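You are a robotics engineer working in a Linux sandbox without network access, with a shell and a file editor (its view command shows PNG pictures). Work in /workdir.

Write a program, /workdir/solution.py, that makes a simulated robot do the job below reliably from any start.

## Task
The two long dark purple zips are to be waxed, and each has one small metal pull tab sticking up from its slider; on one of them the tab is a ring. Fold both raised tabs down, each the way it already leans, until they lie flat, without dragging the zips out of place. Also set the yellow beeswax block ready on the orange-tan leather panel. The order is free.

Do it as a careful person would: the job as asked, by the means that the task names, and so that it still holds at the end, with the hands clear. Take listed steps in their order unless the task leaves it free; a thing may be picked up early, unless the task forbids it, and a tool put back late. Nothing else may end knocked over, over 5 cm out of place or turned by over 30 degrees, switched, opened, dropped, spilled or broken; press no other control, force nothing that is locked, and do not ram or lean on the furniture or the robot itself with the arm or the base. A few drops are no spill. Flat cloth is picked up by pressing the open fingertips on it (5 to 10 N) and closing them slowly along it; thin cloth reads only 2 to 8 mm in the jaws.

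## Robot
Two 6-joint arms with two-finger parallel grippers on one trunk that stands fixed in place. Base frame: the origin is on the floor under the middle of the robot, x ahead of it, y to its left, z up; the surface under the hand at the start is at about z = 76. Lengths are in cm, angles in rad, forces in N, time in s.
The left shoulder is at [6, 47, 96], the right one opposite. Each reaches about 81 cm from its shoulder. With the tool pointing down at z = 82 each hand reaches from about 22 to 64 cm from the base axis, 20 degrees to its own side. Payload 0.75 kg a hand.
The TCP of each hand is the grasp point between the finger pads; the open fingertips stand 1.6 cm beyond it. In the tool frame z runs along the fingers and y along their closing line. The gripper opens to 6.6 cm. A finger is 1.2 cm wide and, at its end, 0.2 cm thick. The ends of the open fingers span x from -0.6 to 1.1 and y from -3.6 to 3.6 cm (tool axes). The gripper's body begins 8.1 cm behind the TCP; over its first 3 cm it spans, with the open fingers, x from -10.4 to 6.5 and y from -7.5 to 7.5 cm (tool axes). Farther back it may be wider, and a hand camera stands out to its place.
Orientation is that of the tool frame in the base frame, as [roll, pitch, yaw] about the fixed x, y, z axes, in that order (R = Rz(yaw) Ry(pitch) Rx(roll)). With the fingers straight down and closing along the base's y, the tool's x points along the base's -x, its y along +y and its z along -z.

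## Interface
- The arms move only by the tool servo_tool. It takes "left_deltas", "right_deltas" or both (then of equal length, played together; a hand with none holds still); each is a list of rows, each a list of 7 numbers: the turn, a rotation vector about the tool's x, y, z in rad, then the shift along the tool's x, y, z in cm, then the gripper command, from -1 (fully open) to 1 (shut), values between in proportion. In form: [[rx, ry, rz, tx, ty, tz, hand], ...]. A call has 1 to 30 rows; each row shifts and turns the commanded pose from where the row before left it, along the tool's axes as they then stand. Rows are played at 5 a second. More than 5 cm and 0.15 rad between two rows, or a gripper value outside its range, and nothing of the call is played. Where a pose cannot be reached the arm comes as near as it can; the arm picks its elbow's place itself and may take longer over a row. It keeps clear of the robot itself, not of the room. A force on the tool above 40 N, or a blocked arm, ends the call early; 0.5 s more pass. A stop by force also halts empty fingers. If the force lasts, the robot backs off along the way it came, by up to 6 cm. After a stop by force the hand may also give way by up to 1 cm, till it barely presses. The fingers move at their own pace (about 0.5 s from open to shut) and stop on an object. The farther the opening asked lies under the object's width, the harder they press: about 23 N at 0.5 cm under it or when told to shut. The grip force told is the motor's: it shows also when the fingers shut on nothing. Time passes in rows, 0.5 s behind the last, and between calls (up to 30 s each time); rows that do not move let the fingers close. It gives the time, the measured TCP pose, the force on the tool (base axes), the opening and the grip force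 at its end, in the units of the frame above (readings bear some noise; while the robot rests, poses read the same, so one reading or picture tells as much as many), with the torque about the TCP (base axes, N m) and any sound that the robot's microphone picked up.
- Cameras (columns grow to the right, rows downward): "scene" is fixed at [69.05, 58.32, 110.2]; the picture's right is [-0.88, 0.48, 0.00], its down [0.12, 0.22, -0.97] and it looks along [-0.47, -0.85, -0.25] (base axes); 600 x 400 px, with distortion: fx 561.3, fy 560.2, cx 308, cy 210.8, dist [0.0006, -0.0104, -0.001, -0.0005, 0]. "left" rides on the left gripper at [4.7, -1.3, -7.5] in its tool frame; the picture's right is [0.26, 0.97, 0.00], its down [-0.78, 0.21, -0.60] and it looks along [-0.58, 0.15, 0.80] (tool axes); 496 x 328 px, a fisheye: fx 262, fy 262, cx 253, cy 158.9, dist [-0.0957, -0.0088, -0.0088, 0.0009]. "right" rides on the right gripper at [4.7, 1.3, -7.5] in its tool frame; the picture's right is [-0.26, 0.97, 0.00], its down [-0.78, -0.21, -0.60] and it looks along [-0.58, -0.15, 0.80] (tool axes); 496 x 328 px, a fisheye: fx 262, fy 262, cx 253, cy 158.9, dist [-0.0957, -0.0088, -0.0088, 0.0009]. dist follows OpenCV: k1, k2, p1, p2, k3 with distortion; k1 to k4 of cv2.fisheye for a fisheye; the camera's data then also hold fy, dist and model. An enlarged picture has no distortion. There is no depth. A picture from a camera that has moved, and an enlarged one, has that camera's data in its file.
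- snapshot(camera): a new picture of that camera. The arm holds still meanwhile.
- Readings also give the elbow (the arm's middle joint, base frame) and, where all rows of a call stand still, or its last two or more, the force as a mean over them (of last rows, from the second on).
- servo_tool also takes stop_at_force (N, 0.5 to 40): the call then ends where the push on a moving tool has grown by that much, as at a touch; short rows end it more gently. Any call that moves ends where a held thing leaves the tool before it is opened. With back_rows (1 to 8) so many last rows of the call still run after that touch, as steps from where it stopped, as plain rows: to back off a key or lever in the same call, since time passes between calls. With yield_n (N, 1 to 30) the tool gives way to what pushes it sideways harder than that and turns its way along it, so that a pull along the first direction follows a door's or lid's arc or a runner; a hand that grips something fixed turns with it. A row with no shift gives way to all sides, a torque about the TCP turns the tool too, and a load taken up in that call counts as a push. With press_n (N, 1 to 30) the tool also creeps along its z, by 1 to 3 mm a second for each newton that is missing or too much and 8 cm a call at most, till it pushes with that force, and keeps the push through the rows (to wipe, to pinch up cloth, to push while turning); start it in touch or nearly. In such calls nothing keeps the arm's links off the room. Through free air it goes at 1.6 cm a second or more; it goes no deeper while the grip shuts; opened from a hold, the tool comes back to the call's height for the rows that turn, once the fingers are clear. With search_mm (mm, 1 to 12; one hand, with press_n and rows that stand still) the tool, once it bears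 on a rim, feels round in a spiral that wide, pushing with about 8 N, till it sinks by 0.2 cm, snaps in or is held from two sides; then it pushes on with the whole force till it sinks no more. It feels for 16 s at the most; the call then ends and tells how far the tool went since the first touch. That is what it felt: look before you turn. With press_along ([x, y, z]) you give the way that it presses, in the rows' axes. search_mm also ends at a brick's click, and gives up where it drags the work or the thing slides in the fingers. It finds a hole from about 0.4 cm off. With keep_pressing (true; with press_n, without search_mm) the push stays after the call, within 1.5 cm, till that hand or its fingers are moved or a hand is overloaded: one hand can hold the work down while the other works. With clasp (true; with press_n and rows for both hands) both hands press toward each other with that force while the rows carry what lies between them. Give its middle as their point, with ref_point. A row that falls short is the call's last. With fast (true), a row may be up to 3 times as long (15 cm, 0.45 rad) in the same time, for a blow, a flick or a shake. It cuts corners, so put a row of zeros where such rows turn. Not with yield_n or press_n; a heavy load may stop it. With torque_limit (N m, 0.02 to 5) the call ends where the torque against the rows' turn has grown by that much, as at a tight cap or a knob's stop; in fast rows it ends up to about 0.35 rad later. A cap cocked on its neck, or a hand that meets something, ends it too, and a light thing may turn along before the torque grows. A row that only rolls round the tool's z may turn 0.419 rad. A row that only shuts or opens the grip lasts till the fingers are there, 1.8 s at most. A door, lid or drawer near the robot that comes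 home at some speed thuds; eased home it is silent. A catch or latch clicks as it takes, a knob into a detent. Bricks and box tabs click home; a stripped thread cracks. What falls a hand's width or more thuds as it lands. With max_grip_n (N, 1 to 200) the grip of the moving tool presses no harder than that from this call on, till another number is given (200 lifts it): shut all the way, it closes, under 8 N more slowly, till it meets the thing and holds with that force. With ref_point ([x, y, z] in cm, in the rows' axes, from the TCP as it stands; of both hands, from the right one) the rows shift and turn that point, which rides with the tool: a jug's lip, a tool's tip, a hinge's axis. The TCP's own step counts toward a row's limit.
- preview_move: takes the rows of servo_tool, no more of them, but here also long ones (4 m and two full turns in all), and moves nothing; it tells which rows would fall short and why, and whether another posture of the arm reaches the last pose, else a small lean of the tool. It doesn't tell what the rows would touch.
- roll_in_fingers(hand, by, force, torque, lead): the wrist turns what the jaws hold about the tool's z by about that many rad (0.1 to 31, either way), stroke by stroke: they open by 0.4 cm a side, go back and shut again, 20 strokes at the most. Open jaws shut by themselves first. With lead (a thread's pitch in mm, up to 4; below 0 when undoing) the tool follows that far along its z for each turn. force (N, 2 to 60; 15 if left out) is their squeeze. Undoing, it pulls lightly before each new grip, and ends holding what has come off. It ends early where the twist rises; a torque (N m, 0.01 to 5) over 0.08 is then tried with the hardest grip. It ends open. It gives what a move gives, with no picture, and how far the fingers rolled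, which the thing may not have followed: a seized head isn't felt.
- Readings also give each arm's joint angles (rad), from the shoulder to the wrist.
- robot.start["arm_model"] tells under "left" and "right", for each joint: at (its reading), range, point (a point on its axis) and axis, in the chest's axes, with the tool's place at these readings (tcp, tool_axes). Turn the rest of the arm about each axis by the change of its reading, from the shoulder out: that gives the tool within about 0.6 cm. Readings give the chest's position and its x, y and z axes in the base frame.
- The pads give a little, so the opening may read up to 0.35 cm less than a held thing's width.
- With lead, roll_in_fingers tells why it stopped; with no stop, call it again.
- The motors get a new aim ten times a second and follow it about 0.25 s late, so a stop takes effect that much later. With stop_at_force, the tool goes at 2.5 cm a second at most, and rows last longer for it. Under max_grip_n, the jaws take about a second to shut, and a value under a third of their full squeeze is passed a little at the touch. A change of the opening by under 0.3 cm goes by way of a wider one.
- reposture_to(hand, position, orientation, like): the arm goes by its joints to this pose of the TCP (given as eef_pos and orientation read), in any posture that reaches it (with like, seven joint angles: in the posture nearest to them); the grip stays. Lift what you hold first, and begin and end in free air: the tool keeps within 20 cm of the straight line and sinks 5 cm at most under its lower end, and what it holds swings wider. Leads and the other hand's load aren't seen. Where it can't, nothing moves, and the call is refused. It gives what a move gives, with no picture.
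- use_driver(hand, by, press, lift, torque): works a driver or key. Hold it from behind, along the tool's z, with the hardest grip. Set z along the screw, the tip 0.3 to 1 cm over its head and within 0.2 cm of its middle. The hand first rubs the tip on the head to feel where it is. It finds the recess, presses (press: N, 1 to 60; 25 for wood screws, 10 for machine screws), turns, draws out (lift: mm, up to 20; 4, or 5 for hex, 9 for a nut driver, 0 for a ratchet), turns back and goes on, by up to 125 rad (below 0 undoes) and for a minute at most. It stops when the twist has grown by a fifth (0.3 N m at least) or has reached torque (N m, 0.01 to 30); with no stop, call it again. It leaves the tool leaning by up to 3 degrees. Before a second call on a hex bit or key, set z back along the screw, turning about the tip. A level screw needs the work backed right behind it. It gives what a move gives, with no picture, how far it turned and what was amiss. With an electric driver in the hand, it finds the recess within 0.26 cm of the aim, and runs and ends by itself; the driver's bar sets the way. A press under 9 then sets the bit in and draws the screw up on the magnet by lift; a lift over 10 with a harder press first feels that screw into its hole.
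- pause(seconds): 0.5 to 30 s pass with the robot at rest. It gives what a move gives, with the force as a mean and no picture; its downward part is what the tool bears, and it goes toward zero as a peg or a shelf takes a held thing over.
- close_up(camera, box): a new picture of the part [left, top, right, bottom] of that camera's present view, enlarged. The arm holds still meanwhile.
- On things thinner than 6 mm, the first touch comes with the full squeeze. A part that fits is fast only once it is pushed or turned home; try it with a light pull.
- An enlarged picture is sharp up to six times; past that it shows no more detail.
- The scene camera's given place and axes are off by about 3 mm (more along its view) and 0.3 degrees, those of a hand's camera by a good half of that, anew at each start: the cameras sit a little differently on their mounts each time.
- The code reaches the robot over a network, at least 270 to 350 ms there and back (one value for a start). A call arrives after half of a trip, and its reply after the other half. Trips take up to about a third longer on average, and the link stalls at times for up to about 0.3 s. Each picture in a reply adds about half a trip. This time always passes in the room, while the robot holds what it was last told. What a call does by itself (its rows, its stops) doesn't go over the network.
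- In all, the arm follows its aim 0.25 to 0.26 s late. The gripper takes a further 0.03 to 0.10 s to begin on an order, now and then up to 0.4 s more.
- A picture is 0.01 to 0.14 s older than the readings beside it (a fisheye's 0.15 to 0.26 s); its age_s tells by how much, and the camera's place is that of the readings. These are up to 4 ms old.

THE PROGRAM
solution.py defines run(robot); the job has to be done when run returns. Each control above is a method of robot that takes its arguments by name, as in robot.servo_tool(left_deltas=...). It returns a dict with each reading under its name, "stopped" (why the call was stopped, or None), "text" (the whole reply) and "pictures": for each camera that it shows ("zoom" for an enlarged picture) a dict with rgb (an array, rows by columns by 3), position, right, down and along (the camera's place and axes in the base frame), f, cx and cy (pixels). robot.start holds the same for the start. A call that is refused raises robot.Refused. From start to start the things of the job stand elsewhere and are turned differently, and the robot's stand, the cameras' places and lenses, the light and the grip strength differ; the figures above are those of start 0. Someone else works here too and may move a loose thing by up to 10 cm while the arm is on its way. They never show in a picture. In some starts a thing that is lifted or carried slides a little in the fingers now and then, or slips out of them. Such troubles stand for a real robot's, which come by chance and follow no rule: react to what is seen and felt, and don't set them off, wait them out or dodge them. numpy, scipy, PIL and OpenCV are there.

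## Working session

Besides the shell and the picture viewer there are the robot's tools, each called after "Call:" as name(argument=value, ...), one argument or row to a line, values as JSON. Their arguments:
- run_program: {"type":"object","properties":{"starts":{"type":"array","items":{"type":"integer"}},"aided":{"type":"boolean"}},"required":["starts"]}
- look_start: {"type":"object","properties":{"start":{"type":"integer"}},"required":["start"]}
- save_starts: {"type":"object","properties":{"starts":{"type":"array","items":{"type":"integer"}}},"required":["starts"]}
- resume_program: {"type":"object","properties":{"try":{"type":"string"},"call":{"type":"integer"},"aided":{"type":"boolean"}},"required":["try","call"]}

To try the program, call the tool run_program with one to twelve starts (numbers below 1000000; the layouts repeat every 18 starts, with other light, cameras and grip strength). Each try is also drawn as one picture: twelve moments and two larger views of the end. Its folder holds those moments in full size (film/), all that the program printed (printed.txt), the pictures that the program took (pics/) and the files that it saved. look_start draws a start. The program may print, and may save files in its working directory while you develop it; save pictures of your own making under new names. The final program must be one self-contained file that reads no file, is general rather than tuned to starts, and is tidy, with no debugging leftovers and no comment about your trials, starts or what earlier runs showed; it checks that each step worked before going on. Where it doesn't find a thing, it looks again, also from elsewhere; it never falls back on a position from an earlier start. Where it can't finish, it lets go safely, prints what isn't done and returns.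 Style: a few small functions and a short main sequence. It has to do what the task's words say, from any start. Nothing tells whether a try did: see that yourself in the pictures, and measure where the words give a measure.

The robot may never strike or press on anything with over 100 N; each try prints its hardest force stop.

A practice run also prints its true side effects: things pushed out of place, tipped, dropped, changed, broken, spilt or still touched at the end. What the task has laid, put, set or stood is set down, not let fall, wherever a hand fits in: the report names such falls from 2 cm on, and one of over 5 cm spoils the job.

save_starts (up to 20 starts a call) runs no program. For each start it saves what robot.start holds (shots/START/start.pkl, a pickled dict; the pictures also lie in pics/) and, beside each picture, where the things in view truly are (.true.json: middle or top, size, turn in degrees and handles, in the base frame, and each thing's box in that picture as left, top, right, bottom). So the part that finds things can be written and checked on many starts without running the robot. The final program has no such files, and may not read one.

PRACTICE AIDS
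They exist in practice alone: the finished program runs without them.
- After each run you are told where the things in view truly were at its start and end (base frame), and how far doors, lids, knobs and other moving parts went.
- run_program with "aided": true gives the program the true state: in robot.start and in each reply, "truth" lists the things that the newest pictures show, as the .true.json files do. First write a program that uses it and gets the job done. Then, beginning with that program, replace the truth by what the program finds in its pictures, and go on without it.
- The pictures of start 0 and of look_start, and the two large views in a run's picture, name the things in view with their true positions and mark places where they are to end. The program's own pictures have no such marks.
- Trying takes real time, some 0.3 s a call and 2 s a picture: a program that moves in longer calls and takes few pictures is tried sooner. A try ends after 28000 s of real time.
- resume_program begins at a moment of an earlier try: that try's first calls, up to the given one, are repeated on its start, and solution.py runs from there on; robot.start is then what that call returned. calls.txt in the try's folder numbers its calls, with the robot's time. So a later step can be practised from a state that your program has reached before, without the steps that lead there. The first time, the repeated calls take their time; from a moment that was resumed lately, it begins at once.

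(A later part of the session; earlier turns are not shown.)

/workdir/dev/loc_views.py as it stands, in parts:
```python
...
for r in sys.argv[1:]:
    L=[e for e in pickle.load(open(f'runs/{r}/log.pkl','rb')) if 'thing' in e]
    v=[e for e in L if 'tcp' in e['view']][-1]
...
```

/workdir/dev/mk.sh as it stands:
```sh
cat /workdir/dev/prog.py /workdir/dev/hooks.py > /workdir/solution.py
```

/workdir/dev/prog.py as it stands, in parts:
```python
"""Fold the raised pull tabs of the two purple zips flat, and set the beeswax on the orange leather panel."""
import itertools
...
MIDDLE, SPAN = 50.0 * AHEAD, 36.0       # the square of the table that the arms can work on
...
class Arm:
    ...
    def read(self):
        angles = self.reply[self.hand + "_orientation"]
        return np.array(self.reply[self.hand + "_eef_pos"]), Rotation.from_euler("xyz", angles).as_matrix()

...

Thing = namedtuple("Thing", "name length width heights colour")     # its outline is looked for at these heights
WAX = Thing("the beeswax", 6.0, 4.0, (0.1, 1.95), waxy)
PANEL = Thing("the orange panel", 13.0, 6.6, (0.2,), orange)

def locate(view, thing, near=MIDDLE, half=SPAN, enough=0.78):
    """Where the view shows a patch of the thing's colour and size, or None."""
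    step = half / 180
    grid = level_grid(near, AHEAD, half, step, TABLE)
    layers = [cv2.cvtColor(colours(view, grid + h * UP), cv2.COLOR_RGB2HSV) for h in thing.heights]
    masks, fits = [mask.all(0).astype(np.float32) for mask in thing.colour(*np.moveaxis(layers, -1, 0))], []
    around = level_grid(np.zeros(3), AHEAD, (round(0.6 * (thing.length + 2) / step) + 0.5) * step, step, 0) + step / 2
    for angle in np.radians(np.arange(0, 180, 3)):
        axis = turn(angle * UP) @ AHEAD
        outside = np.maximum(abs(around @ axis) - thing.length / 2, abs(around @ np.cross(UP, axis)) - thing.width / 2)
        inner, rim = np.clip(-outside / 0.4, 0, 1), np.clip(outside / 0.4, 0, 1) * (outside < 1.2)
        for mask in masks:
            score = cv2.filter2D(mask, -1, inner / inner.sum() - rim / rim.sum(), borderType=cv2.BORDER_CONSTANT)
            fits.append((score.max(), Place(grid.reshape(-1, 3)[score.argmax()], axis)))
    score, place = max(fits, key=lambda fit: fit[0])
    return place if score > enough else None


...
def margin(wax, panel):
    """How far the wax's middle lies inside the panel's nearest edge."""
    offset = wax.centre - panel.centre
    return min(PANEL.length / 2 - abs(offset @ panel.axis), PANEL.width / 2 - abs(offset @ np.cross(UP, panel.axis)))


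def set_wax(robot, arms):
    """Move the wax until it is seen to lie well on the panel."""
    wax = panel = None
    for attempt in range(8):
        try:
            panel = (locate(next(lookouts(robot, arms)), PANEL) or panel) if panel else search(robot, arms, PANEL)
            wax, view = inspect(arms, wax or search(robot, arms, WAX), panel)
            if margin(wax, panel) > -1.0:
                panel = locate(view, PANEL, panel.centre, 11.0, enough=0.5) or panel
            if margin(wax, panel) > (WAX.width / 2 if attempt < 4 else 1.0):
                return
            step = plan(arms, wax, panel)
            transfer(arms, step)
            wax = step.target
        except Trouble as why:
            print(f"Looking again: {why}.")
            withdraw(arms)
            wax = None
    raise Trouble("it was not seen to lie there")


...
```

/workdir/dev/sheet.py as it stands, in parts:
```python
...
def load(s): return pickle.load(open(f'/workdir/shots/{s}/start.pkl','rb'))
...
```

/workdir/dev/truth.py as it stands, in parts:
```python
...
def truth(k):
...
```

View /workdir/dev/v.png

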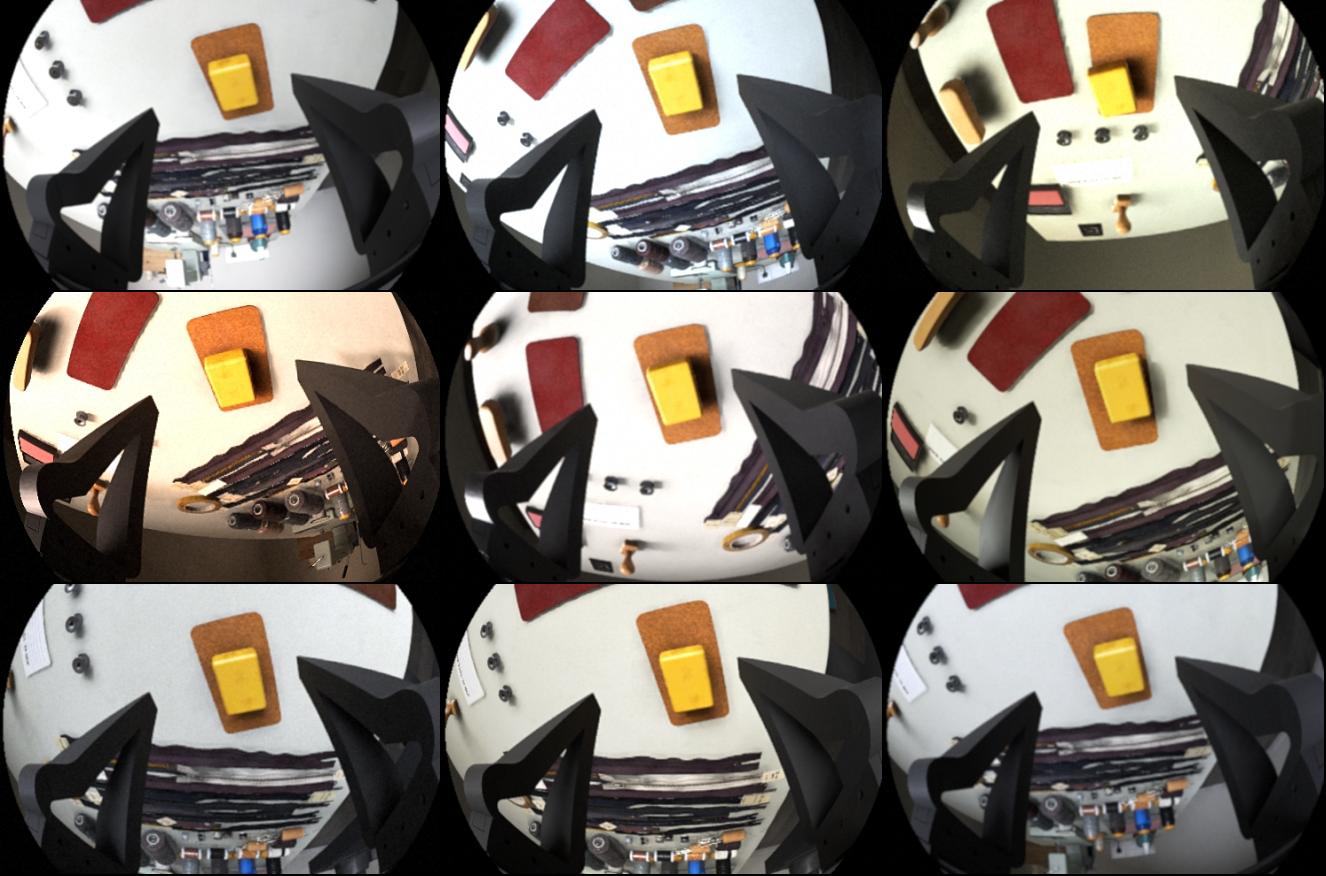

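```bash
cd /workdir; cat dev/truth.py | head -40; cat > dev/t_laden.py <<'E'
import pickle,sys,glob,re,numpy as np
sys.path.insert(0,'dev')
import prog as P
from truth import truth
src=open('dev/prog.py').read().replace('return place if score > enough else None','return score, place')
ns={}; exec(src,ns)
def warm(h,s,v): return [(h>15)&(h<72)&(s>0.4)]
def warm2(h,s,v): return [(h>18)&(h<72)&(s>0.45)&(v>0.12)]
for r in sorted(glob.glob('runs/01[1-9]_*')):
    st=int(r.split('start')[1])
    try: L=[e for e in pickle.load(open(f'{r}/log.pkl','rb')) if 'thing' in e]
    except Exception as e: continue
    pan=truth(st%18)['panel']
    seen=set()
    for e in L:
        if 'tcp' not in e['view'] or not e['args'] or e['thing']!='the beeswax': continue
        c=np.array([pan[0],pan[1],76.]) if not hasattr(pan,'keys') else None
        out=[]
        for f in (warm,warm2):
            sc,pl=ns['locate'](e['view'],ns['PANEL']._replace(colour=f),c+[1,-1,0],11.0)
            out.append(f"{sc:.2f} ({pl.centre[0]-c[0]:5.2f},{pl.centre[1]-c[1]:5.2f})")
        d=np.linalg.norm(e['found'][0][:2]-c[:2]) if e['found'] else -1
        print(r[5:],f'wax dist {d:.1f}',*out)
E
python dev/t_laden.py
```

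```text
import json,numpy as np
def things(k):
    T=[]
    for c in ('scene','left','right'):
        T+=json.load(open(f'/workdir/shots/{k}/pics/000_{c}.true.json'))['things']
    return T
PAN={0:(54.8,-19.9,-159),1:(55.8,-8.8,-36),2:(54.4,-8.4,-60),3:(45.4,-21.6,77),4:(59.5,-13.2,-166),5:(52.8,-16.6,152),6:(52,-9.3,119),7:(55.9,-11,-79),8:(48.6,-15.1,158),9:(47.8,-11.7,-165),10:(50,-18,-67),11:(54.7,-21,110),12:(41.9,-13.7,-172),13:(46.8,-20.4,-124),14:(61.3,-15.8,-129),15:(53.4,-17.3,113),16:(58.7,-19.5,48),17:(50.2,-15.4,-65)}
def truth(k):
    T=things(k%18)
    H={tuple(t['pivot']):t for t in T if t['name']=='zip pull' and t['now']>30}
    H=sorted(H.values(),key=lambda t:t['centre'][2])
    w=[t for t in T if t['name']=='beeswax block'][0]
    b=-np.array(H[0]['axis']); b[2]=0; b/=np.linalg.norm(b); a=np.cross(b,[0,0,1.])
    p=PAN[k%18]
    return dict(hinges=np.array([t['pivot'] for t in H]),a=a,b=b,wax=np.array(w['centre']),wyaw=w['yaw'],panel=np.array([p[0],p[1],76.15]),pyaw=p[2]+90)
011_start1 wax dist 15.1 0.94 ( 0.45, 0.59) 0.76 ( 0.57, 0.53)
011_start1 wax dist 15.4 0.97 ( 0.27, 0.47) 0.96 ( 0.27, 0.47)
011_start1 wax dist 0.8 0.99 (-0.10,-0.02) 0.98 (-0.10,-0.02)
011_start10 wax dist 17.0 0.99 (-0.16, 0.04) 0.98 (-0.22, 0.04)
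011_start10 wax dist 0.7 0.99 (-0.10,-0.21) 0.93 (-0.10,-0.21)
012_start12 wax dist 8.7 0.92 (-0.47,-0.08) 0.90 (-0.47,-0.14)
012_start12 wax dist 0.4 0.98 (-0.41,-0.63) 0.98 (-0.41,-0.63)
012_start19 wax dist 15.3 0.95 ( 0.57, 0.96) 0.91 ( 0.51, 1.02)
012_start19 wax dist 15.5 0.98 ( 0.39, 0.41) 0.97 ( 0.33, 0.41)
012_start19 wax dist 0.4 0.99 (-0.10, 0.04) 0.98 (-0.10, 0.04)
012_start24 wax dist 12.9 0.65 (-0.59, 0.22) 0.14 (-2.36, 1.81)
012_start24 wax dist 13.1 0.69 (-0.34, 0.59) 0.69 (-0.34, 0.59)
012_start24 wax dist 1.0 0.96 (-0.41, 0.22) 0.95 (-0.41, 0.22)
012_start28 wax dist 17.2 0.93 (-0.47,-0.02) 0.73 (-0.65,-0.02)
012_start28 wax dist 1.0 0.98 (-0.10,-0.39) 0.93 (-0.10,-0.39)
012_start34 wax dist 22.9 0.31 ( 1.92, 2.06) 0.29 (-1.99, 3.52)
012_start34 wax dist 2.4 0.98 (-0.65,-0.21) 0.97 (-0.65,-0.21)
012_start43 wax dist 12.3 0.78 (-0.65, 0.10) 0.78 (-0.65, 0.16)
012_start43 wax dist 0.9 0.98 (-0.34, 0.41) 0.96 (-0.41, 0.41)
012_start8 wax dist 9.1 1.00 ( 0.21, 0.10) 1.00 ( 0.21, 0.10)
012_start8 wax dist 0.9 1.00 ( 0.27, 0.41) 1.00 ( 0.27, 0.41)
012_start9 wax dist 8.7 0.92 ( 0.33,-0.51) 0.91 ( 0.33,-0.51)
012_start9 wax dist 8.7 0.95 ( 0.27,-0.51) 0.94 ( 0.27,-0.51)
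012_start9 wax dist 1.2 0.98 ( 0.45,-0.76) 0.97 ( 0.45,-0.76)
012_start9 wax dist 1.0 0.97 ( 0.51,-0.82) 0.96 ( 0.51,-0.82)
```

```bash
cd /workdir; python - <<'E'
s=open('dev/prog.py').read()
if 'def warm(' not in s:
    s=s.replace('''Thing = namedtuple("Thing"''','''def warm(hue, saturation, value):
    """The orange of the panel, together with the wax and its shadow."""
    return [(hue > 15) & (hue < 72) & (saturation > 0.4)]


Thing = namedtuple("Thing"''')
    s=s.replace('''            if margin(wax, panel) > -1.0:
                panel = locate(view, PANEL, panel.centre, 11.0, enough=0.5) or panel
''','''            panel = locate(view, PANEL._replace(colour=warm), panel.centre, 11.0) or panel
''')
    s=s.replace('''def locate(view, thing, near=MIDDLE, half=SPAN, enough=0.78):''','''def locate(view, thing, near=MIDDLE, half=SPAN):''')
    s=s.replace('''return place if score > enough else None''','''return place if score > 0.78 else None''')
open('dev/prog.py','w').write(s)
E
sed -n '/^def set_wax/,/^def run/p' dev/prog.py; grep -n "enough" dev/prog.py; ls runs | tail -3
```

```text
def set_wax(robot, arms):
    """Move the wax until it is seen to lie well on the panel."""
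    wax = panel = None
    for attempt in range(8):
        try:
            panel = (locate(next(lookouts(robot, arms)), PANEL) or panel) if panel else search(robot, arms, PANEL)
            wax, view = inspect(arms, wax or search(robot, arms, WAX), panel)
            panel = locate(view, PANEL._replace(colour=warm), panel.centre, 11.0) or panel
            if margin(wax, panel) > (WAX.width / 2 if attempt < 4 else 1.0):
                return
            step = plan(arms, wax, panel)
            transfer(arms, step)
            wax = step.target
        except Trouble as why:
            print(f"Looking again: {why}.")
            withdraw(arms)
            wax = None
    raise Trouble("it was not seen to lie there")


# ---------------------------------------------------------------- the job

def withdraw(arms):
    """Set down whatever is held, and take both hands clear of the table."""
    for arm in arms:
        for _ in range(3):
            try:
                if arm.grip == SHUT and arm.reply[arm.hand + "_opening"] > 1.0:
                    set_down(arm)
                arm.park()
                break
            except Trouble as why:
                print(f"Withdrawing: {why}.")


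def run(robot):
401:    enough = max(1.5, min(lead() + 0.7, 2.0))
403:        if lead() > enough - 0.1 or arm.tip()[2] < lowest:
405:        arm.swing(-np.clip(enough - lead() - 0.5, 0.3, 1.0))
012_start43
012_start8
012_start9
```

```bash
cd /workdir; sh dev/mk.sh; python -c "import ast;ast.parse(open('solution.py').read())"
```

```text
(no output)
```

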